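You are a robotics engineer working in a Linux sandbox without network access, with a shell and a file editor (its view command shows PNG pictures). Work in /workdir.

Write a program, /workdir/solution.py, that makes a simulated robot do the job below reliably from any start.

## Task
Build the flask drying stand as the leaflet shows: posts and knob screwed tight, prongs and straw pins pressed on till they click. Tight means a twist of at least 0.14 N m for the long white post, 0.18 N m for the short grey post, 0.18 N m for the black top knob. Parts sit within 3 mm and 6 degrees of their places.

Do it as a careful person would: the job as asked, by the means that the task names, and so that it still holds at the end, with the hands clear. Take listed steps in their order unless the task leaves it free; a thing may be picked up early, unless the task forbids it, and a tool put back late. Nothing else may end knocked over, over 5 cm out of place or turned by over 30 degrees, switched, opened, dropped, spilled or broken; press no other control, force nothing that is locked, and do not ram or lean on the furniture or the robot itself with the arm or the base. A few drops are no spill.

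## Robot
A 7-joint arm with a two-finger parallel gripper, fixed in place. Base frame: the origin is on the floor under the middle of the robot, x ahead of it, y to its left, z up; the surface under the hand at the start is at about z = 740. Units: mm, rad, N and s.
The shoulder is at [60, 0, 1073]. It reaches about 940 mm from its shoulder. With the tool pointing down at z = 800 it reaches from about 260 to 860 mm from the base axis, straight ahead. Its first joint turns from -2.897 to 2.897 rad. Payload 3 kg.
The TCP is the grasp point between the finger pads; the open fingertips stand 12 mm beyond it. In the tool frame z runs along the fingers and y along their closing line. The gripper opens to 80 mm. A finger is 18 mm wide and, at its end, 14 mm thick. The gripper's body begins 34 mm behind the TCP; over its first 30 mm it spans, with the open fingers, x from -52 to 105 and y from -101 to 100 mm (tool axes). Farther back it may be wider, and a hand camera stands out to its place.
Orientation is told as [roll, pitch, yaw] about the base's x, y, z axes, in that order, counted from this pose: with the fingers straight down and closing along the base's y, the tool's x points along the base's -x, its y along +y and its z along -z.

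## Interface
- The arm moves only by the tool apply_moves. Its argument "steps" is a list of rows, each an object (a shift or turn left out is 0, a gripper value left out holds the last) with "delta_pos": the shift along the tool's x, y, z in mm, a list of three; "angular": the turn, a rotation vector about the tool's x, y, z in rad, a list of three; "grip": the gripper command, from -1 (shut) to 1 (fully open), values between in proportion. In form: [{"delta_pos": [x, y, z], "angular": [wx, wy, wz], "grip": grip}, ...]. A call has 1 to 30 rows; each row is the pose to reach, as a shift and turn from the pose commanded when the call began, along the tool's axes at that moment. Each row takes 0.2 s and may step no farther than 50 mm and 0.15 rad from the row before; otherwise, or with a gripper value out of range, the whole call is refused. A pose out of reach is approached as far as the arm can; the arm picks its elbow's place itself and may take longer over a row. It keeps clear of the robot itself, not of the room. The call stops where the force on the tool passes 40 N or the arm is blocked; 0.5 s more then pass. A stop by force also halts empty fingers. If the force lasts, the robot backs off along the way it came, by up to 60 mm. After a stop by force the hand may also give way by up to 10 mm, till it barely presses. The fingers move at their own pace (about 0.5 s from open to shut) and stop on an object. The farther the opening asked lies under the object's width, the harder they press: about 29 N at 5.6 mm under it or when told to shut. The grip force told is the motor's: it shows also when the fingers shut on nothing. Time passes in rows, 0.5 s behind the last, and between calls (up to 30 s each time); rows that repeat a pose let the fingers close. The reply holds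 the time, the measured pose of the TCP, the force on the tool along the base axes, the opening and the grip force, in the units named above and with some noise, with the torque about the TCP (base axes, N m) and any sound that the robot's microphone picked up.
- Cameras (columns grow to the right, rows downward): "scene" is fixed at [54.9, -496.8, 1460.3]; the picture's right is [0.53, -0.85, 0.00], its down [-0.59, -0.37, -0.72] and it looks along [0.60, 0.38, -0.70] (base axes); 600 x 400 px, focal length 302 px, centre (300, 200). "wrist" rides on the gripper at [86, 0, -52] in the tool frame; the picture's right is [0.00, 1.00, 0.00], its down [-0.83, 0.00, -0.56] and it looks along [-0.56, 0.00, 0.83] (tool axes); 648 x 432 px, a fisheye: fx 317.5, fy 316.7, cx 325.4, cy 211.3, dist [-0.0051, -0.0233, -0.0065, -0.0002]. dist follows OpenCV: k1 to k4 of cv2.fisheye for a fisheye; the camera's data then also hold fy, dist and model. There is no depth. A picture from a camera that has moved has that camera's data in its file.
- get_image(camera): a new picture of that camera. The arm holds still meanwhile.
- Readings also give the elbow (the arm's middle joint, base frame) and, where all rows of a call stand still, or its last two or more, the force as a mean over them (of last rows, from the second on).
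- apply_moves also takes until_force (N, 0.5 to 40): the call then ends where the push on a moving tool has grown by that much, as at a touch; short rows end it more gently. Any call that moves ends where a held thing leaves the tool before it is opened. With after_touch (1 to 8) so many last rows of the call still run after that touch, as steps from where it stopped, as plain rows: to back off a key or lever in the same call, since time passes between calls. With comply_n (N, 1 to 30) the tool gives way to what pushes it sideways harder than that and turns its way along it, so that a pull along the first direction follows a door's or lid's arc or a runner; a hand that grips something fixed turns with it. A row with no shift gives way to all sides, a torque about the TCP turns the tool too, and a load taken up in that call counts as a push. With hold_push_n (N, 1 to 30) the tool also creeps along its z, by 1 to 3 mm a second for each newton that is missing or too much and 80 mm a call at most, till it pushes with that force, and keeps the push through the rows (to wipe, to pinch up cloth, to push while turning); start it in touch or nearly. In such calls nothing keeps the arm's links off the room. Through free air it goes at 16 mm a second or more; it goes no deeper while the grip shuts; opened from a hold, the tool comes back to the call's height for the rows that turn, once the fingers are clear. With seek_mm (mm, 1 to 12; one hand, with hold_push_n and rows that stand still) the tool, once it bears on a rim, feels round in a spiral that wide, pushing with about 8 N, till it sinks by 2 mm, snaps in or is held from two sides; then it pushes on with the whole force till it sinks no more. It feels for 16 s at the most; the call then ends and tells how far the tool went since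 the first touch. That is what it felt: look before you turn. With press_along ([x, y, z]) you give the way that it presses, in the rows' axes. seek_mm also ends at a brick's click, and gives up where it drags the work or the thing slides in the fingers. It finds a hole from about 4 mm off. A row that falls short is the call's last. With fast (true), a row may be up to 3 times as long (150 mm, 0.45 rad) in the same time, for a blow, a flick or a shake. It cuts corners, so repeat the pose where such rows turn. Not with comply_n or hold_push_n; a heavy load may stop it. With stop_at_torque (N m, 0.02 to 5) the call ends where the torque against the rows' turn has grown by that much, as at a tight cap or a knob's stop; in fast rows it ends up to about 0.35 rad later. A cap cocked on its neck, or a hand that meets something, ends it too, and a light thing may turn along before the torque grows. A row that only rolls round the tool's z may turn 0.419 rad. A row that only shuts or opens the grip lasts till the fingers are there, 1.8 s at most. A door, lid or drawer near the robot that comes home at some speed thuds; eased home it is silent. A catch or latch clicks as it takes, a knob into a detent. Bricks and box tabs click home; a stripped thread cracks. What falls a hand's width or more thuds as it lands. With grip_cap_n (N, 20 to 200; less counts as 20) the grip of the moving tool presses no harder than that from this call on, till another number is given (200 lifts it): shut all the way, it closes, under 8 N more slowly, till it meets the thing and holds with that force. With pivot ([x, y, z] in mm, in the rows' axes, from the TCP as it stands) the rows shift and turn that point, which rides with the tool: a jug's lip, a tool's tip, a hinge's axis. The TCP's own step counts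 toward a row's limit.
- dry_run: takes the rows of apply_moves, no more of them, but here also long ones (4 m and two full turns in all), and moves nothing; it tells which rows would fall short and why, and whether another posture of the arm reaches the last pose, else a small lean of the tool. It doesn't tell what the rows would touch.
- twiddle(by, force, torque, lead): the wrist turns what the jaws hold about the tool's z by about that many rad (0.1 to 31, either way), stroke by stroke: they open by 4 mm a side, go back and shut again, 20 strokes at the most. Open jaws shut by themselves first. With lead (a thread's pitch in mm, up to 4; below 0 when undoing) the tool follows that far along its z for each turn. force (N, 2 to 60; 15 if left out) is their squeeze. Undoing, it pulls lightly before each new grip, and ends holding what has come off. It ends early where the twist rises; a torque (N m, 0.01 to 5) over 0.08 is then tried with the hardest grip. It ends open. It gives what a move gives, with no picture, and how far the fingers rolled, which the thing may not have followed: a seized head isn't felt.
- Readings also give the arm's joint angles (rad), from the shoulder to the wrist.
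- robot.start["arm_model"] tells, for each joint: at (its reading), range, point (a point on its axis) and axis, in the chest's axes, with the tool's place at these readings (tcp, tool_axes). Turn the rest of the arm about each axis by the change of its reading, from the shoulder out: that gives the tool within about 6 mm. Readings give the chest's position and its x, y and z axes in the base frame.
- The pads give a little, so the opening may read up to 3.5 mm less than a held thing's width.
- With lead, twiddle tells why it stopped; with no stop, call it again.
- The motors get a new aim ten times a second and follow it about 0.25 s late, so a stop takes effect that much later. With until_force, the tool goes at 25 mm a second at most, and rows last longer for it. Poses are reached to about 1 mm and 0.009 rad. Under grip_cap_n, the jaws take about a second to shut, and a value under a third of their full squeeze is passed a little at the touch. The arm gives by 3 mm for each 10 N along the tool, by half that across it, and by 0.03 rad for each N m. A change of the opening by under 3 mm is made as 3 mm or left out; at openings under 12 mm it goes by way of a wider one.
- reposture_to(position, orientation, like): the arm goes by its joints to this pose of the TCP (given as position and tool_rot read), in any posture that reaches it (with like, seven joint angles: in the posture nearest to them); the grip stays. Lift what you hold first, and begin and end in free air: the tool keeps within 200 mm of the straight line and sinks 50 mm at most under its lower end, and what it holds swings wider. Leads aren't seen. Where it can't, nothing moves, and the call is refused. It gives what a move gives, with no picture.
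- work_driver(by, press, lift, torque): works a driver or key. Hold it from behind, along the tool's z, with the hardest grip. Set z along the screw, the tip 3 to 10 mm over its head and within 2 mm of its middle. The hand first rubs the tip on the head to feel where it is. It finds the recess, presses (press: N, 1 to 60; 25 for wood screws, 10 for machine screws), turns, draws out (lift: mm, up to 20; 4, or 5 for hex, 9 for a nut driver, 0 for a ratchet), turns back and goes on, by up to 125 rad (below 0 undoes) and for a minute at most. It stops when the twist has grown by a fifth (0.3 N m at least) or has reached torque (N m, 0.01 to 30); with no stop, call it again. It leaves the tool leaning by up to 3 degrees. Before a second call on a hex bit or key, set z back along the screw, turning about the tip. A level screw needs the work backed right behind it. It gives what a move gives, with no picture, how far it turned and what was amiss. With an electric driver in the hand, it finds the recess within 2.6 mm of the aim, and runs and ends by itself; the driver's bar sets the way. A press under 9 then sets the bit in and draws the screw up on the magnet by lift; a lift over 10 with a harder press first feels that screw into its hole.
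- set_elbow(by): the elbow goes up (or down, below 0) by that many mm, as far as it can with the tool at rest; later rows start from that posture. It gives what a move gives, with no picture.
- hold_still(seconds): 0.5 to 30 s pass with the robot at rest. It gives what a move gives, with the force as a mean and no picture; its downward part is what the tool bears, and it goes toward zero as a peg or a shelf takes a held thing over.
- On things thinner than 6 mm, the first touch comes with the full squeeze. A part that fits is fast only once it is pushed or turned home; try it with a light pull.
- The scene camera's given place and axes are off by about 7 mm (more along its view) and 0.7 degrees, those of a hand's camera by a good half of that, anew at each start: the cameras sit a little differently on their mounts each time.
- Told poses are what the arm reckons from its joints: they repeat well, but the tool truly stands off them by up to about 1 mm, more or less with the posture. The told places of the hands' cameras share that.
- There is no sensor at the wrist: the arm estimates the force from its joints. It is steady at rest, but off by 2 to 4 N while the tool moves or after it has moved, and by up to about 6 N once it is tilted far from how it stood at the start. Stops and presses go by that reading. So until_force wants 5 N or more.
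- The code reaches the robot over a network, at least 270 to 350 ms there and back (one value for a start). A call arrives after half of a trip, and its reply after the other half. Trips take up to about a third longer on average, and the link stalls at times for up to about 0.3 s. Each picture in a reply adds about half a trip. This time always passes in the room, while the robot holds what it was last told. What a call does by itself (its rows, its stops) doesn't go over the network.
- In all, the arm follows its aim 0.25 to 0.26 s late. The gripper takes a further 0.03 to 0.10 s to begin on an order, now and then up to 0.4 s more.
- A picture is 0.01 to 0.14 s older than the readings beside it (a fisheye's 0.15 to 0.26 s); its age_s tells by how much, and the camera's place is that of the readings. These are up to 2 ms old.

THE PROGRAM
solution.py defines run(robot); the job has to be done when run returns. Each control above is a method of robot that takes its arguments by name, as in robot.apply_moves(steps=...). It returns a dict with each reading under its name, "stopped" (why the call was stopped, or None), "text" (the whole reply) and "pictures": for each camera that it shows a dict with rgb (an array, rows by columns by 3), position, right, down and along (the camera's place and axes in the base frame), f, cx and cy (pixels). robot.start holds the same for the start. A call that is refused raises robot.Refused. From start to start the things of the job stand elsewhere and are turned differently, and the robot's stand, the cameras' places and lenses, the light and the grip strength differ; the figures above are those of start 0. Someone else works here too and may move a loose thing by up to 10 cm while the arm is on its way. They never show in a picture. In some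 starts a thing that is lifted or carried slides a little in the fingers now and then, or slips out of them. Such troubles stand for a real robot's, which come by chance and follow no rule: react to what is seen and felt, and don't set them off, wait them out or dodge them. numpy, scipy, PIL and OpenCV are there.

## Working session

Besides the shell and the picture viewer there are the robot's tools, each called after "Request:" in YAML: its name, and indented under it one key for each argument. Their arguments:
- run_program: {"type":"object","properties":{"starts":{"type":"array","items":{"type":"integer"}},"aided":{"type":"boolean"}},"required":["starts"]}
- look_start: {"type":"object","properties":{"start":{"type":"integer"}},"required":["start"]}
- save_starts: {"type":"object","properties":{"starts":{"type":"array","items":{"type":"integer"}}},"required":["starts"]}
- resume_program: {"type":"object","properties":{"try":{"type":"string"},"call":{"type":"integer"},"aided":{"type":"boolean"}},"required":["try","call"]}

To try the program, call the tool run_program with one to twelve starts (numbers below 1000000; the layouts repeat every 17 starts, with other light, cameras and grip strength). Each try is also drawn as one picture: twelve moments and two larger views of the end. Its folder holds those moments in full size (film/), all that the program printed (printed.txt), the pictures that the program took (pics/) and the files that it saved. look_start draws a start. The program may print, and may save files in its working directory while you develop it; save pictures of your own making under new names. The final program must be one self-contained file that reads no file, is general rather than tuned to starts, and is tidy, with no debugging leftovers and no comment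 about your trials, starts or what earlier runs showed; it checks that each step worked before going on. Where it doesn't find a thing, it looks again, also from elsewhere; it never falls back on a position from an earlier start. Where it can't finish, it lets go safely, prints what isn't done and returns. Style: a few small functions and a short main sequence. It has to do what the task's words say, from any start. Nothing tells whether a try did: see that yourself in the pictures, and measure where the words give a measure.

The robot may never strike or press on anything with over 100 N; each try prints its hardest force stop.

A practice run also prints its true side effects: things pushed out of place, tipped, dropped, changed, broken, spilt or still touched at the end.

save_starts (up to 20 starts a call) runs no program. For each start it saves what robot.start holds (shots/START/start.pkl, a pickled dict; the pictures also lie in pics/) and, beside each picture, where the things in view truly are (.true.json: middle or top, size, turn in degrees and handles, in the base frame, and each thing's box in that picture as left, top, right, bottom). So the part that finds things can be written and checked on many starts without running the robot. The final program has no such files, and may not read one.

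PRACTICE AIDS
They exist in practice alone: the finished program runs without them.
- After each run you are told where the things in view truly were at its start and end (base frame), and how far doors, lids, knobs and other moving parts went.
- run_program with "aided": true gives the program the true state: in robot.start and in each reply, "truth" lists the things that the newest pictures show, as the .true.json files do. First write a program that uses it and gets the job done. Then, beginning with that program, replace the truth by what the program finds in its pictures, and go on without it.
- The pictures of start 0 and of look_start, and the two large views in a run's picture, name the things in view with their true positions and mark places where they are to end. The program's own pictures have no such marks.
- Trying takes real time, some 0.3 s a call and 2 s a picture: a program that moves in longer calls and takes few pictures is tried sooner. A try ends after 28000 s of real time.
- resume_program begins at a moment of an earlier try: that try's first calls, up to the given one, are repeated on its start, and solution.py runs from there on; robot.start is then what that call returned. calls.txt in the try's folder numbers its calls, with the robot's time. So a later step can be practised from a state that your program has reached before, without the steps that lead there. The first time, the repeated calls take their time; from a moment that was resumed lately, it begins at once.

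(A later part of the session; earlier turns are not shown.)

Request:
run_program:
  starts: [102,103,104,105,106,107,108,109,110,111,112,113]

```text
start 102: the program ran to its end; ended at 1297 s after 701 calls; force stops 0; side effects: none; picture: runs/051_start102/film.png
truly, at the start (base frame, mm): white drip tray middle [501.0, 343.0, 750.0], turned 53.0 degrees; green prong tip middle [877.0, 295.0, 752.0], turned -163.0 degrees; green prong tip middle [721.0, 297.0, 752.0], turned -58.0 degrees; green prong tip middle [649.0, -300.0, 752.0], turned 76.0 degrees; green prong tip middle [548.0, 51.0, 752.0], turned 33.0 degrees; brush cup middle [781.0, 181.0, 776.0], turned 166.0 degrees; green lid dish middle [539.0, -73.0, 750.0], turned -103.0 degrees; seal hanger middle [741.0, -319.0, 750.0], turned 48.0 degrees; flask prong middle [578.0, 171.0, 809.0], turned 19.0 degrees; flask prong middle [787.0, 279.0, 809.0], turned 68.0 degrees; flask prong middle [539.0, -266.0, 809.0], turned 100.0 degrees; flask prong middle [487.0, -398.0, 809.0], turned 78.0 degrees; straw pin middle [671.0, 197.0, 790.0], turned -56.0 degrees; straw pin middle [718.0, 249.0, 790.0], turned -124.0 degrees; long white post middle [624.0, -440.0, 795.0], turned 20.0 degrees; short grey post middle [650.0, -210.0, 782.0], turned -50.0 degrees
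truly, at the end (base frame, mm): white drip tray middle [684.0, -19.0, 758.0], turned -90.0 degrees; green prong tip middle [680.0, 92.0, 918.0], turned 96.0 degrees; green prong tip middle [771.0, 92.0, 918.0], turned -24.0 degrees; green prong tip middle [770.0, -133.0, 918.0], turned 102.0 degrees; green prong tip middle [680.0, -132.0, 918.0], turned 4.0 degrees; brush cup middle [675.0, -20.0, 814.0], turned 100.0 degrees; green lid dish middle [766.0, -21.0, 866.0], turned -110.0 degrees; seal hanger middle [772.0, -30.0, 938.0], turned 31.0 degrees; flask prong middle [680.0, -132.0, 848.0], turned 19.0 degrees; flask prong middle [771.0, 92.0, 848.0], turned 103.0 degrees; flask prong middle [770.0, -132.0, 848.0], turned -159.0 degrees; flask prong middle [681.0, 92.0, 848.0], turned 100.0 degrees; straw pin middle [668.0, 36.0, 828.0], turned -152.0 degrees; straw pin middle [668.0, -76.0, 828.0], turned 118.0 degrees; long white post middle [766.0, -20.0, 833.0], turned 56.0 degrees; short grey post middle [766.0, -20.0, 918.0], turned 24.0 degrees
Setback: the drip tray is not where it was.
Setback: the prong tip slipped out of the fingers.
The stand is built.

start 103: the program ran to its end; ended at 1234 s after 667 calls; force stops 0; side effects: none; picture: runs/051_start103/film.png
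truly, at the start (base frame, mm): white drip tray middle [453.0, 302.0, 750.0], turned 62.0 degrees; green prong tip middle [585.0, 50.0, 752.0], turned -109.0 degrees; green prong tip middle [615.0, 481.0, 752.0], turned -41.0 degrees; green prong tip middle [706.0, -247.0, 752.0], turned -160.0 degrees; green prong tip middle [806.0, -247.0, 752.0], turned -13.0 degrees; brush cup middle [607.0, 541.0, 776.0], turned 95.0 degrees; green lid dish middle [556.0, -157.0, 750.0], turned 163.0 degrees; seal hanger middle [739.0, -352.0, 750.0], turned 68.0 degrees; flask prong middle [894.0, 384.0, 809.0], turned 13.0 degrees; flask prong middle [481.0, 501.0, 809.0], turned -121.0 degrees; flask prong middle [586.0, -286.0, 809.0], turned -57.0 degrees; flask prong middle [710.0, -116.0, 809.0], turned 102.0 degrees; straw pin middle [801.0, 307.0, 790.0], turned -115.0 degrees; straw pin middle [676.0, 319.0, 790.0], turned -78.0 degrees; long white post middle [827.0, -354.0, 795.0], turned 80.0 degrees; short grey post middle [597.0, -15.0, 782.0], turned -132.0 degrees
truly, at the end (base frame, mm): white drip tray middle [684.0, 79.0, 758.0], turned -90.0 degrees; green prong tip middle [680.0, 192.0, 918.0], turned -94.0 degrees; green prong tip middle [771.0, 192.0, 918.0], turned -26.0 degrees; green prong tip middle [680.0, -32.0, 918.0], turned -132.0 degrees; green prong tip middle [770.0, -32.0, 918.0], turned 43.0 degrees; brush cup middle [675.0, 80.0, 814.0], turned -35.0 degrees; green lid dish middle [766.0, 80.0, 866.0], turned -173.0 degrees; seal hanger middle [772.0, 90.0, 938.0], turned 148.0 degrees; flask prong middle [681.0, 192.0, 848.0], turned 125.0 degrees; flask prong middle [771.0, 192.0, 848.0], turned -115.0 degrees; flask prong middle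 [680.0, -32.0, 848.0], turned -11.0 degrees; flask prong middle [770.0, -32.0, 848.0], turned -172.0 degrees; straw pin middle [667.0, 136.0, 828.0], turned -178.0 degrees; straw pin middle [667.0, 24.0, 828.0], turned -53.0 degrees; long white post middle [765.0, 80.0, 833.0], turned -39.0 degrees; short grey post middle [765.0, 80.0, 918.0], turned -156.0 degrees
The stand is built.

start 104: the program ran to its end; ended at 1264 s after 664 calls; force stops 0; side effects: none; picture: runs/051_start104/film.png
truly, at the start (base frame, mm): white drip tray middle [512.0, 319.0, 750.0], turned -81.0 degrees; green prong tip middle [499.0, 217.0, 752.0], turned -31.0 degrees; green prong tip middle [476.0, 514.0, 752.0], turned -85.0 degrees; green prong tip middle [738.0, -110.0, 752.0], turned 140.0 degrees; green prong tip middle [851.0, -205.0, 752.0], turned 14.0 degrees; brush cup middle [686.0, 497.0, 776.0], turned -89.0 degrees; green lid dish middle [510.0, -225.0, 750.0], turned -92.0 degrees; seal hanger middle [634.0, -302.0, 750.0], turned 114.0 degrees; flask prong middle [860.0, -26.0, 809.0], turned -15.0 degrees; flask prong middle [804.0, 307.0, 809.0], turned 61.0 degrees; flask prong middle [528.0, 147.0, 809.0], turned -61.0 degrees; flask prong middle [896.0, -277.0, 809.0], turned 29.0 degrees; straw pin middle [658.0, 273.0, 790.0], turned -103.0 degrees; straw pin middle [713.0, 307.0, 790.0], turned -63.0 degrees; long white post middle [600.0, -151.0, 795.0], turned 146.0 degrees; short grey post middle [829.0, -392.0, 782.0], turned -36.0 degrees
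truly, at the end (base frame, mm): white drip tray middle [684.0, 79.0, 758.0], turned -90.0 degrees; green prong tip middle [770.0, 192.0, 918.0], turned -1.0 degrees; green prong tip middle [681.0, 192.0, 918.0], turned -119.0 degrees; green prong tip middle [770.0, -32.0, 918.0], turned -170.0 degrees; green prong tip middle [680.0, -32.0, 918.0], turned -165.0 degrees; brush cup middle [676.0, 80.0, 814.0], turned -129.0 degrees; green lid dish middle [766.0, 80.0, 866.0], turned -59.0 degrees; seal hanger middle [772.0, 70.0, 938.0], turned 30.0 degrees; flask prong middle [770.0, -32.0, 848.0], turned 64.0 degrees; flask prong middle [770.0, 192.0, 848.0], turned -18.0 degrees; flask prong middle [680.0, 192.0, 848.0], turned -90.0 degrees; flask prong middle [680.0, -32.0, 848.0], turned 84.0 degrees; straw pin middle [667.0, 24.0, 828.0], turned -79.0 degrees; straw pin middle [667.0, 136.0, 828.0], turned -123.0 degrees; long white post middle [765.0, 80.0, 833.0], turned 168.0 degrees; short grey post middle [765.0, 80.0, 918.0], turned -163.0 degrees
Setback: the seal hanger is not where it was.
The stand is built.

start 105: the program ran to its end; ended at 1517 s after 775 calls; force stops 0; side effects: none; picture: runs/051_start105/film.png
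truly, at the start (base frame, mm): white drip tray middle [404.0, 295.0, 750.0], turned -160.0 degrees; green prong tip middle [675.0, 394.0, 752.0], turned -154.0 degrees; green prong tip middle [851.0, 114.0, 752.0], turned -88.0 degrees; green prong tip middle [671.0, -416.0, 752.0], turned -147.0 degrees; green prong tip middle [536.0, -224.0, 752.0], turned 89.0 degrees; brush cup middle [823.0, 305.0, 776.0], turned -51.0 degrees; green lid dish middle [499.0, -88.0, 750.0], turned 103.0 degrees; seal hanger middle [754.0, -335.0, 750.0], turned -108.0 degrees; flask prong middle [656.0, 259.0, 809.0], turned 161.0 degrees; flask prong middle [634.0, 469.0, 809.0], turned -152.0 degrees; flask prong middle [732.0, -222.0, 809.0], turned 166.0 degrees; flask prong middle [616.0, -359.0, 809.0], turned 94.0 degrees; straw pin middle [856.0, 60.0, 790.0], turned -88.0 degrees; straw pin middle [761.0, 257.0, 790.0], turned -87.0 degrees; long white post middle [884.0, -311.0, 795.0], turned 157.0 degrees; short grey post middle [591.0, -173.0, 782.0], turned -67.0 degrees
truly, at the end (base frame, mm): white drip tray middle [684.0, -21.0, 758.0], turned -90.0 degrees; green prong tip middle [682.0, 92.0, 918.0], turned 180.0 degrees; green prong tip middle [771.0, 91.0, 918.0], turned -58.0 degrees; green prong tip middle [681.0, -132.0, 918.0], turned -118.0 degrees; green prong tip middle [771.0, -133.0, 918.0], turned 52.0 degrees; brush cup middle [676.0, -21.0, 814.0], turned -115.0 degrees; green lid dish middle [766.0, -21.0, 866.0], turned 94.0 degrees; seal hanger middle [772.0, -10.0, 938.0], turned 150.0 degrees; flask prong middle [772.0, 91.0, 848.0], turned -166.0 degrees; flask prong middle [682.0, 92.0, 848.0], turned 146.0 degrees; flask prong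 middle [771.0, -133.0, 848.0], turned -105.0 degrees; flask prong middle [681.0, -132.0, 848.0], turned 153.0 degrees; straw pin middle [668.0, -76.0, 828.0], turned -37.0 degrees; straw pin middle [668.0, 36.0, 828.0], turned -161.0 degrees; long white post middle [766.0, -21.0, 833.0], turned -159.0 degrees; short grey post middle [766.0, -21.0, 918.0], turned -73.0 degrees
Setback: the lid dish slipped out of the fingers.
Setback: the drip tray slid in the fingers.
Setback: the long white post slipped out of the fingers.
Setback: the flask prong slipped out of the fingers.
The stand is built.

start 106: the program ran to its end; ended at 1476 s after 817 calls; force stops 0; side effects: none; picture: runs/051_start106/film.png
truly, at the start (base frame, mm): white drip tray middle [512.0, 102.0, 750.0], turned 118.0 degrees; green prong tip middle [718.0, 263.0, 752.0], turned -140.0 degrees; green prong tip middle [652.0, 280.0, 752.0], turned -82.0 degrees; green prong tip middle [762.0, -232.0, 752.0], turned -114.0 degrees; green prong tip middle [506.0, -144.0, 752.0], turned 90.0 degrees; brush cup middle [703.0, 373.0, 776.0], turned 17.0 degrees; green lid dish middle [359.0, -363.0, 750.0], turned 134.0 degrees; seal hanger middle [579.0, -377.0, 750.0], turned 30.0 degrees; flask prong middle [564.0, -39.0, 809.0], turned -3.0 degrees; flask prong middle [798.0, 275.0, 809.0], turned -78.0 degrees; flask prong middle [643.0, -233.0, 809.0], turned 159.0 degrees; flask prong middle [599.0, -147.0, 809.0], turned 89.0 degrees; straw pin middle [667.0, 232.0, 790.0], turned -85.0 degrees; straw pin middle [727.0, 208.0, 790.0], turned -101.0 degrees; long white post middle [561.0, -284.0, 795.0], turned -126.0 degrees; short grey post middle [356.0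, -164.0, 782.0], turned -34.0 degrees
truly, at the end (base frame, mm): white drip tray middle [684.0, -20.0, 758.0], turned -90.0 degrees; green prong tip middle [770.0, 93.0, 918.0], turned -105.0 degrees; green prong tip middle [680.0, 93.0, 918.0], turned -98.0 degrees; green prong tip middle [771.0, -131.0, 918.0], turned -86.0 degrees; green prong tip middle [681.0, -132.0, 918.0], turned 95.0 degrees; brush cup middle [675.0, -20.0, 814.0], turned -15.0 degrees; green lid dish middle [766.0, -19.0, 866.0], turned 173.0 degrees; seal hanger middle [772.0, -30.0, 938.0], turned 30.0 degrees; flask prong middle [680.0, 92.0, 848.0], turned -160.0 degrees; flask prong middle [770.0, 93.0, 848.0], turned -43.0 degrees; flask prong middle [771.0, -131.0, 848.0], turned -110.0 degrees; flask prong middle [681.0, -132.0, 848.0], turned 113.0 degrees; straw pin middle [667.0, 36.0, 828.0], turned -151.0 degrees; straw pin middle [668.0, -76.0, 828.0], turned -77.0 degrees; long white post middle [766.0, -19.0, 833.0], turned -138.0 degrees; short grey post middle [766.0, -19.0, 918.0], turned -30.0 degrees
Setback: the straw pin slid in the fingers.
Setback: the flask prong does not click.
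Setback: the flask prong slipped out of the fingers.
Setback: the flask prong slipped out of the fingers.
The stand is built.

start 107: the program ran to its end; ended at 1756 s after 864 calls; force stops 0; side effects: none; picture: runs/051_start107/film.png
truly, at the start (base frame, mm): white drip tray middle [432.0, 73.0, 750.0], turned 102.0 degrees; green prong tip middle [660.0, 100.0, 752.0], turned 4.0 degrees; green prong tip middle [578.0, -39.0, 752.0], turned -6.0 degrees; green prong tip middle [623.0, -614.0, 752.0], turned 10.0 degrees; green prong tip middle [419.0, -359.0, 752.0], turned 168.0 degrees; brush cup middle [520.0, 272.0, 776.0], turned 27.0 degrees; green lid dish middle [524.0, -283.0, 750.0], turned -83.0 degrees; seal hanger middle [836.0, -423.0, 750.0], turned 95.0 degrees; flask prong middle [563.0, 24.0, 809.0], turned 164.0 degrees; flask prong middle [581.0, 93.0, 809.0], turned 97.0 degrees; flask prong middle [847.0, -178.0, 809.0], turned 57.0 degrees; flask prong middle [599.0, -451.0, 809.0], turned -45.0 degrees; straw pin middle [779.0, 71.0, 790.0], turned -56.0 degrees; straw pin middle [686.0, 202.0, 790.0], turned -58.0 degrees; long white post middle [764.0, -520.0, 795.0], turned -114.0 degrees; short grey post middle [592.0, -147.0, 782.0], turned 164.0 degrees
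truly, at the end (base frame, mm): white drip tray middle [684.0, -118.0, 758.0], turned -90.0 degrees; green prong tip middle [771.0, -230.0, 918.0], turned 25.0 degrees; green prong tip middle [770.0, -6.0, 918.0], turned 53.0 degrees; green prong tip middle [680.0, -7.0, 918.0], turned -86.0 degrees; green prong tip middle [681.0, -231.0, 918.0], turned -167.0 degrees; brush cup middle [675.0, -119.0, 814.0], turned -15.0 degrees; green lid dish middle [765.0, -119.0, 866.0], turned -57.0 degrees; seal hanger middle [754.0, -120.0, 938.0], turned -88.0 degrees; flask prong middle [770.0, -7.0, 848.0], turned -139.0 degrees; flask prong middle [680.0, -7.0, 848.0], turned 25.0 degrees; flask prong middle [771.0, -231.0, 848.0], turned 137.0 degrees; flask prong middle [681.0, -231.0, 848.0], turned 14.0 degrees; straw pin middle [668.0, -175.0, 828.0], turned -18.0 degrees; straw pin middle [668.0, -63.0, 828.0], turned -98.0 degrees; long white post middle [766.0, -119.0, 833.0], turned 118.0 degrees; short grey post middle [766.0, -119.0, 918.0], turned 131.0 degrees
Setback: the short grey post slipped out of the fingers.
Setback: the long white post slipped out of the fingers.
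Setback: the flask prong slid in the fingers.
Setback: the flask prong slid in the fingers.
Setback: the flask prong slipped out of the fingers.
The stand is built.

start 108: the program ran to its end; ended at 1227 s after 657 calls; force stops 0; side effects: none; picture: runs/051_start108/film.png
truly, at the start (base frame, mm): white drip tray middle [557.0, 87.0, 750.0], turned 35.0 degrees; green prong tip middle [534.0, 332.0, 752.0], turned -91.0 degrees; green prong tip middle [550.0, 271.0, 752.0], turned 81.0 degrees; green prong tip middle [640.0, -69.0, 752.0], turned -140.0 degrees; green prong tip middle [533.0, -37.0, 752.0], turned 135.0 degrees; brush cup middle [654.0, 229.0, 776.0], turned -137.0 degrees; green lid dish middle [619.0, -240.0, 750.0], turned -93.0 degrees; seal hanger middle [468.0, -155.0, 750.0], turned 84.0 degrees; flask prong middle [635.0, 405.0, 809.0], turned 126.0 degrees; flask prong middle [916.0, 269.0, 809.0], turned 95.0 degrees; flask prong middle [608.0, -139.0, 809.0], turned 13.0 degrees; flask prong middle [835.0, -373.0, 809.0], turned -4.0 degrees; straw pin middle [846.0, 150.0, 790.0], turned -72.0 degrees; straw pin middle [851.0, 237.0, 790.0], turned -93.0 degrees; long white post middle [615.0, -420.0, 795.0], turned -40.0 degrees; short grey post middle [510.0, -372.0, 782.0], turned -150.0 degrees
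truly, at the end (base frame, mm): white drip tray middle [734.0, -71.0, 758.0], turned -90.0 degrees; green prong tip middle [730.0, 41.0, 918.0], turned -123.0 degrees; green prong tip middle [730.0, -183.0, 918.0], turned -2.0 degrees; green prong tip middle [820.0, 42.0, 918.0], turned 160.0 degrees; green prong tip middle [820.0, -183.0, 918.0], turned -145.0 degrees; brush cup middle [725.0, -71.0, 814.0], turned -164.0 degrees; green lid dish middle [815.0, -71.0, 866.0], turned -105.0 degrees; seal hanger middle [821.0, -60.0, 938.0], turned 148.0 degrees; flask prong middle [730.0, 42.0, 848.0], turned 75.0 degrees; flask prong middle [820.0, 41.0, 848.0], turned 41.0 degrees; flask prong middle [730.0, -182.0, 848.0], turned 42.0 degrees; flask prong middle [820.0, -183.0, 848.0], turned 138.0 degrees; straw pin middle [717.0, -126.0, 828.0], turned 150.0 degrees; straw pin middle [717.0, -14.0, 828.0], turned -160.0 degrees; long white post middle [815.0, -71.0, 833.0], turned -58.0 degrees; short grey post middle [815.0, -71.0, 918.0], turned -142.0 degrees
Not done: flask prong, flask prong.

start 109: the program ran to its end; ended at 1132 s after 627 calls; force stops 0; side effects: none; picture: runs/051_start109/film.png
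truly, at the start (base frame, mm): white drip tray middle [409.0, 186.0, 750.0], turned -19.0 degrees; green prong tip middle [626.0, 291.0, 752.0], turned -43.0 degrees; green prong tip middle [799.0, 182.0, 752.0], turned 20.0 degrees; green prong tip middle [480.0, -223.0, 752.0], turned -38.0 degrees; green prong tip middle [538.0, -144.0, 752.0], turned 36.0 degrees; brush cup middle [814.0, 271.0, 776.0], turned 39.0 degrees; green lid dish middle [538.0, -25.0, 750.0], turned -66.0 degrees; seal hanger middle [564.0, -377.0, 750.0], turned 162.0 degrees; flask prong middle [700.0, 240.0, 809.0], turned 111.0 degrees; flask prong middle [941.0, 190.0, 809.0], turned 102.0 degrees; flask prong middle [808.0, -439.0, 809.0], turned 22.0 degrees; flask prong middle [613.0, -511.0, 809.0], turned -173.0 degrees; straw pin middle [666.0, 124.0, 790.0], turned -111.0 degrees; straw pin middle [589.0, 93.0, 790.0], turned -97.0 degrees; long white post middle [413.0, -432.0, 795.0], turned -101.0 degrees; short grey post middle [747.0, -315.0, 782.0], turned 53.0 degrees
truly, at the end (base frame, mm): white drip tray middle [684.0, -119.0, 758.0], turned -90.0 degrees; green prong tip middle [680.0, -8.0, 918.0], turned -62.0 degrees; green prong tip middle [770.0, -7.0, 918.0], turned -33.0 degrees; green prong tip middle [771.0, -232.0, 918.0], turned -69.0 degrees; green prong tip middle [681.0, -232.0, 918.0], turned 22.0 degrees; brush cup middle [675.0, -120.0, 814.0], turned 38.0 degrees; green lid dish middle [765.0, -120.0, 866.0], turned -84.0 degrees; seal hanger middle [754.0, -119.0, 938.0], turned -90.0 degrees; flask prong middle [770.0, -8.0, 848.0], turned 150.0 degrees; flask prong middle [680.0, -8.0, 848.0], turned 88.0 degrees; flask prong middle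 [771.0, -232.0, 848.0], turned 174.0 degrees; flask prong middle [681.0, -232.0, 848.0], turned -112.0 degrees; straw pin middle [668.0, -64.0, 828.0], turned 180.0 degrees; straw pin middle [668.0, -176.0, 828.0], turned -62.0 degrees; long white post middle [766.0, -120.0, 833.0], turned -60.0 degrees; short grey post middle [766.0, -120.0, 918.0], turned 91.0 degrees
The stand is built.

start 110: the program ran to its end; ended at 1141 s after 628 calls; force stops 0; side effects: none; picture: runs/051_start110/film.png
truly, at the start (base frame, mm): white drip tray middle [432.0, 141.0, 750.0], turned 68.0 degrees; green prong tip middle [693.0, 272.0, 752.0], turned 66.0 degrees; green prong tip middle [593.0, 458.0, 752.0], turned -8.0 degrees; green prong tip middle [554.0, -6.0, 752.0], turned -79.0 degrees; green prong tip middle [442.0, -45.0, 752.0], turned -87.0 degrees; brush cup middle [594.0, 363.0, 776.0], turned -86.0 degrees; green lid dish middle [555.0, -145.0, 750.0], turned -90.0 degrees; seal hanger middle [812.0, -329.0, 750.0], turned 69.0 degrees; flask prong middle [916.0, 308.0, 809.0], turned 107.0 degrees; flask prong middle [844.0, 336.0, 809.0], turned 1.0 degrees; flask prong middle [747.0, -202.0, 809.0], turned -92.0 degrees; flask prong middle [467.0, -184.0, 809.0], turned -64.0 degrees; straw pin middle [591.0, 253.0, 790.0], turned -97.0 degrees; straw pin middle [622.0, 301.0, 790.0], turned -95.0 degrees; long white post middle [523.0, -320.0, 795.0], turned -111.0 degrees; short grey post middle [716.0, -409.0, 782.0], turned -30.0 degrees
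truly, at the end (base frame, mm): white drip tray middle [684.0, 81.0, 758.0], turned -90.0 degrees; green prong tip middle [771.0, 193.0, 918.0], turned -12.0 degrees; green prong tip middle [681.0, 193.0, 918.0], turned -29.0 degrees; green prong tip middle [771.0, -31.0, 918.0], turned -41.0 degrees; green prong tip middle [681.0, -31.0, 918.0], turned -71.0 degrees; brush cup middle [675.0, 80.0, 814.0], turned -63.0 degrees; green lid dish middle [765.0, 81.0, 866.0], turned -67.0 degrees; seal hanger middle [754.0, 80.0, 938.0], turned -91.0 degrees; flask prong middle [681.0, 193.0, 848.0], turned -125.0 degrees; flask prong middle [771.0, 193.0, 848.0], turned -127.0 degrees; flask prong middle [771.0, -31.0, 848.0], turned 2.0 degrees; flask prong middle [681.0, -31.0, 848.0], turned -24.0 degrees; straw pin middle [668.0, 25.0, 828.0], turned -83.0 degrees; straw pin middle [668.0, 137.0, 828.0], turned -172.0 degrees; long white post middle [766.0, 81.0, 833.0], turned -70.0 degrees; short grey post middle [766.0, 81.0, 918.0], turned -16.0 degrees
The stand is built.

start 111: the program ran to its end; ended at 1162 s after 634 calls; force stops 0; side effects: none; picture: runs/051_start111/film.png
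truly, at the start (base frame, mm): white drip tray middle [503.0, -12.0, 750.0], turned -76.0 degrees; green prong tip middle [715.0, 209.0, 752.0], turned -42.0 degrees; green prong tip middle [863.0, 26.0, 752.0], turned 60.0 degrees; green prong tip middle [790.0, -401.0, 752.0], turned 168.0 degrees; green prong tip middle [643.0, -421.0, 752.0], turned 92.0 degrees; brush cup middle [699.0, 312.0, 776.0], turned -162.0 degrees; green lid dish middle [722.0, -563.0, 750.0], turned 37.0 degrees; seal hanger middle [462.0, -549.0, 750.0], turned 10.0 degrees; flask prong middle [431.0, 154.0, 809.0], turned -15.0 degrees; flask prong middle [841.0, 130.0, 809.0], turned -30.0 degrees; flask prong middle [711.0, -430.0, 809.0], turned 17.0 degrees; flask prong middle [475.0, -335.0, 809.0], turned 16.0 degrees; straw pin middle [761.0, 107.0, 790.0], turned -96.0 degrees; straw pin middle [714.0, 149.0, 790.0], turned -121.0 degrees; long white post middle [644.0, -305.0, 795.0], turned 5.0 degrees; short grey post middle [551.0, -240.0, 782.0], turned -133.0 degrees
truly, at the end (base frame, mm): white drip tray middle [684.0, -120.0, 758.0], turned -90.0 degrees; green prong tip middle [680.0, -8.0, 918.0], turned -50.0 degrees; green prong tip middle [770.0, -8.0, 918.0], turned -151.0 degrees; green prong tip middle [770.0, -232.0, 918.0], turned -171.0 degrees; green prong tip middle [680.0, -232.0, 918.0], turned 108.0 degrees; brush cup middle [676.0, -121.0, 814.0], turned 61.0 degrees; green lid dish middle [766.0, -120.0, 866.0], turned 158.0 degrees; seal hanger middle [772.0, -130.0, 938.0], turned 31.0 degrees; flask prong middle [680.0, -8.0, 848.0], turned -60.0 degrees; flask prong middle [770.0, -8.0, 848.0], turned 18.0 degrees; flask prong middle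 [770.0, -232.0, 848.0], turned -9.0 degrees; flask prong middle [680.0, -232.0, 848.0], turned 73.0 degrees; straw pin middle [667.0, -176.0, 828.0], turned -36.0 degrees; straw pin middle [668.0, -64.0, 828.0], turned 179.0 degrees; long white post middle [765.0, -120.0, 833.0], turned 22.0 degrees; short grey post middle [765.0, -120.0, 918.0], turned -163.0 degrees
The stand is built.

start 112: the program ran to its end; ended at 1704 s after 902 calls; force stops 0; side effects: none; picture: runs/051_start112/film.png
truly, at the start (base frame, mm): white drip tray middle [466.0, 69.0, 750.0], turned -172.0 degrees; green prong tip middle [798.0, 91.0, 752.0], turned 66.0 degrees; green prong tip middle [594.0, -208.0, 752.0], turned -169.0 degrees; green prong tip middle [562.0, -288.0, 752.0], turned -11.0 degrees; brush cup middle [856.0, -24.0, 776.0], turned -107.0 degrees; green lid dish middle [486.0, -422.0, 750.0], turned -44.0 degrees; seal hanger middle [656.0, -520.0, 750.0], turned -6.0 degrees; flask prong middle [668.0, 123.0, 809.0], turned -156.0 degrees; flask prong middle [800.0, 216.0, 809.0], turned 146.0 degrees; flask prong middle [906.0, -275.0, 809.0], turned 65.0 degrees; flask prong middle [640.0, -618.0, 809.0], turned 114.0 degrees; straw pin middle [763.0, -2.0, 790.0], turned -73.0 degrees; long white post middle [817.0, -427.0, 795.0], turned -83.0 degrees; short grey post middle [609.0, -118.0, 782.0], turned 23.0 degrees; black top knob middle [609.0, -360.0, 751.0], turned -85.0 degrees; drying stand base middle [775.0, -220.0, 766.0], turned -90.0 degrees
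truly, at the end (base frame, mm): white drip tray middle [734.0, -221.0, 758.0], turned -90.0 degrees; green prong tip middle [821.0, -109.0, 918.0], turned 21.0 degrees; green prong tip middle [820.0, -333.0, 918.0], turned -111.0 degrees; green prong tip middle [788.0, -561.0, 750.0], turned -89.0 degrees; green prong tip middle [730.0, -332.0, 918.0], turned -21.0 degrees; brush cup middle [725.0, -220.0, 814.0], turned -165.0 degrees; green lid dish middle [815.0, -221.0, 866.0], turned -16.0 degrees; seal hanger middle [821.0, -231.0, 938.0], turned 31.0 degrees; flask prong middle [730.0, -332.0, 848.0], turned -153.0 degrees; flask prong middle [731.0, -108.0, 848.0], turned 112.0 degrees; flask prong middle [821.0, -109.0, 848.0], turned 154.0 degrees; flask prong middle [820.0, -333.0, 848.0], turned -172.0 degrees; straw pin middle [717.0, -276.0, 828.0], turned -178.0 degrees; straw pin middle [718.0, -164.0, 828.0], turned -155.0 degrees; long white post middle [816.0, -221.0, 833.0], turned 122.0 degrees; short grey post middle [816.0, -221.0, 918.0], turned -15.0 degrees
Setback: the brush cup is not where it was.
Setback: the straw pin slid in the fingers.
Setback: the prong tip slipped out of the fingers.
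Setback: the prong tip cannot be picked up where it was found.
Setback: the prong tip cannot be picked up where it was found.
Setback: the prong tip cannot be picked up where it was found.
Setback: the prong tip cannot be picked up where it was found.
Setback: no prong tip is to be seen.
Setback: the prong tip cannot be picked up where it was found.
Setback: the prong tip cannot be picked up where it was found.
Setback: the prong tip cannot be picked up where it was found.
Setback: the prong tip cannot be picked up where it was found.
Setback: no prong tip is to be seen.
Not done: prong tip.

start 113: the program ran to its end; ended at 1072 s after 338 calls; force stops 0; side effects: none; picture: runs/051_start113/film.png
truly, at the start (base frame, mm): white drip tray middle [479.0, 337.0, 750.0], turned 104.0 degrees; green prong tip middle [586.0, 186.0, 752.0], turned -24.0 degrees; green prong tip middle [781.0, 304.0, 752.0], turned 133.0 degrees; green prong tip middle [731.0, -414.0, 752.0], turned -158.0 degrees; green prong tip middle [846.0, -251.0, 752.0], turned -123.0 degrees; brush cup middle [526.0, 74.0, 776.0], turned -170.0 degrees; green lid dish middle [545.0, -156.0, 750.0], turned 106.0 degrees; seal hanger middle [573.0, -529.0, 750.0], turned -105.0 degrees; flask prong middle [588.0, -50.0, 809.0], turned -99.0 degrees; flask prong middle [850.0, 362.0, 809.0], turned -23.0 degrees; flask prong middle [841.0, -353.0, 809.0], turned 119.0 degrees; flask prong middle [487.0, -305.0, 809.0], turned 1.0 degrees; straw pin middle [853.0, 81.0, 790.0], turned -57.0 degrees; straw pin middle [634.0, 286.0, 790.0], turned -121.0 degrees; long white post middle [651.0, -340.0, 795.0], turned -72.0 degrees; short grey post middle [859.0,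 -31.0, 782.0], turned -152.0 degrees
truly, at the end (base frame, mm): white drip tray middle [683.0, -19.0, 758.0], turned -90.0 degrees; green prong tip middle [586.0, 186.0, 752.0], turned -24.0 degrees; green prong tip middle [781.0, 304.0, 752.0], turned 133.0 degrees; green prong tip middle [731.0, -414.0, 752.0], turned -158.0 degrees; green prong tip middle [846.0, -251.0, 752.0], turned -123.0 degrees; brush cup middle [481.0, 149.0, 776.0], turned -160.0 degrees; green lid dish middle [545.0, -156.0, 750.0], turned 106.0 degrees; seal hanger middle [573.0, -529.0, 750.0], turned -105.0 degrees; flask prong middle [409.0, -187.0, 809.0], turned -123.0 degrees; flask prong middle [850.0, 362.0, 809.0], turned -23.0 degrees; flask prong middle [841.0, -353.0, 809.0], turned 119.0 degrees; flask prong middle [487.0, -305.0, 809.0], turned 1.0 degrees; straw pin middle [853.0, 81.0, 790.0], turned -57.0 degrees; straw pin middle [634.0, 286.0, 790.0], turned -121.0 degrees; long white post middle [739.0, -91.0, 833.0], turned -53.0 degrees; short grey post middle [721.0, 244.0, 782.0], turned -110.0 degrees
Setback: the long white post slipped out of the fingers.
Setback: no long white post is to be seen.
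Setback: no long white post is to be seen.
Setback: no long white post is to be seen.
Setback: no long white post is to be seen.
Setback: no long white post is to be seen.
Not done: long white post, lid dish, short grey post, seal hanger, top knob, brush cup, straw pin, straw pin, flask prong, flask prong, flask prong, flask prong, prong tip, prong tip, prong tip, prong tip.
```

```bash
cd /workdir; ls; wc -l src/*.py; md5sum solution.py; cat build.sh
```

```text
__pycache__
arm0.py
arm1.py
build.sh
lib0.py
pics
runs
shots
solution.py
src
start0
tmp
  194 src/a_shapes.py
  318 src/b_vision.py
  209 src/c_reach.py
  136 src/d_arm.py
  126 src/e_bench.py
  362 src/f_steps.py
   69 src/z_dev.py
 1414 total
f269f861855dea1b7310b482e0e67d17  solution.py
#!/bin/bash
cd /workdir; if [ "$1" = final ]; then cat src/[a-y]_*.py > solution.py; else cat src/[a-z]_*.py > solution.py; fi; python -m py_compile solution.py && wc -l solution.py
```

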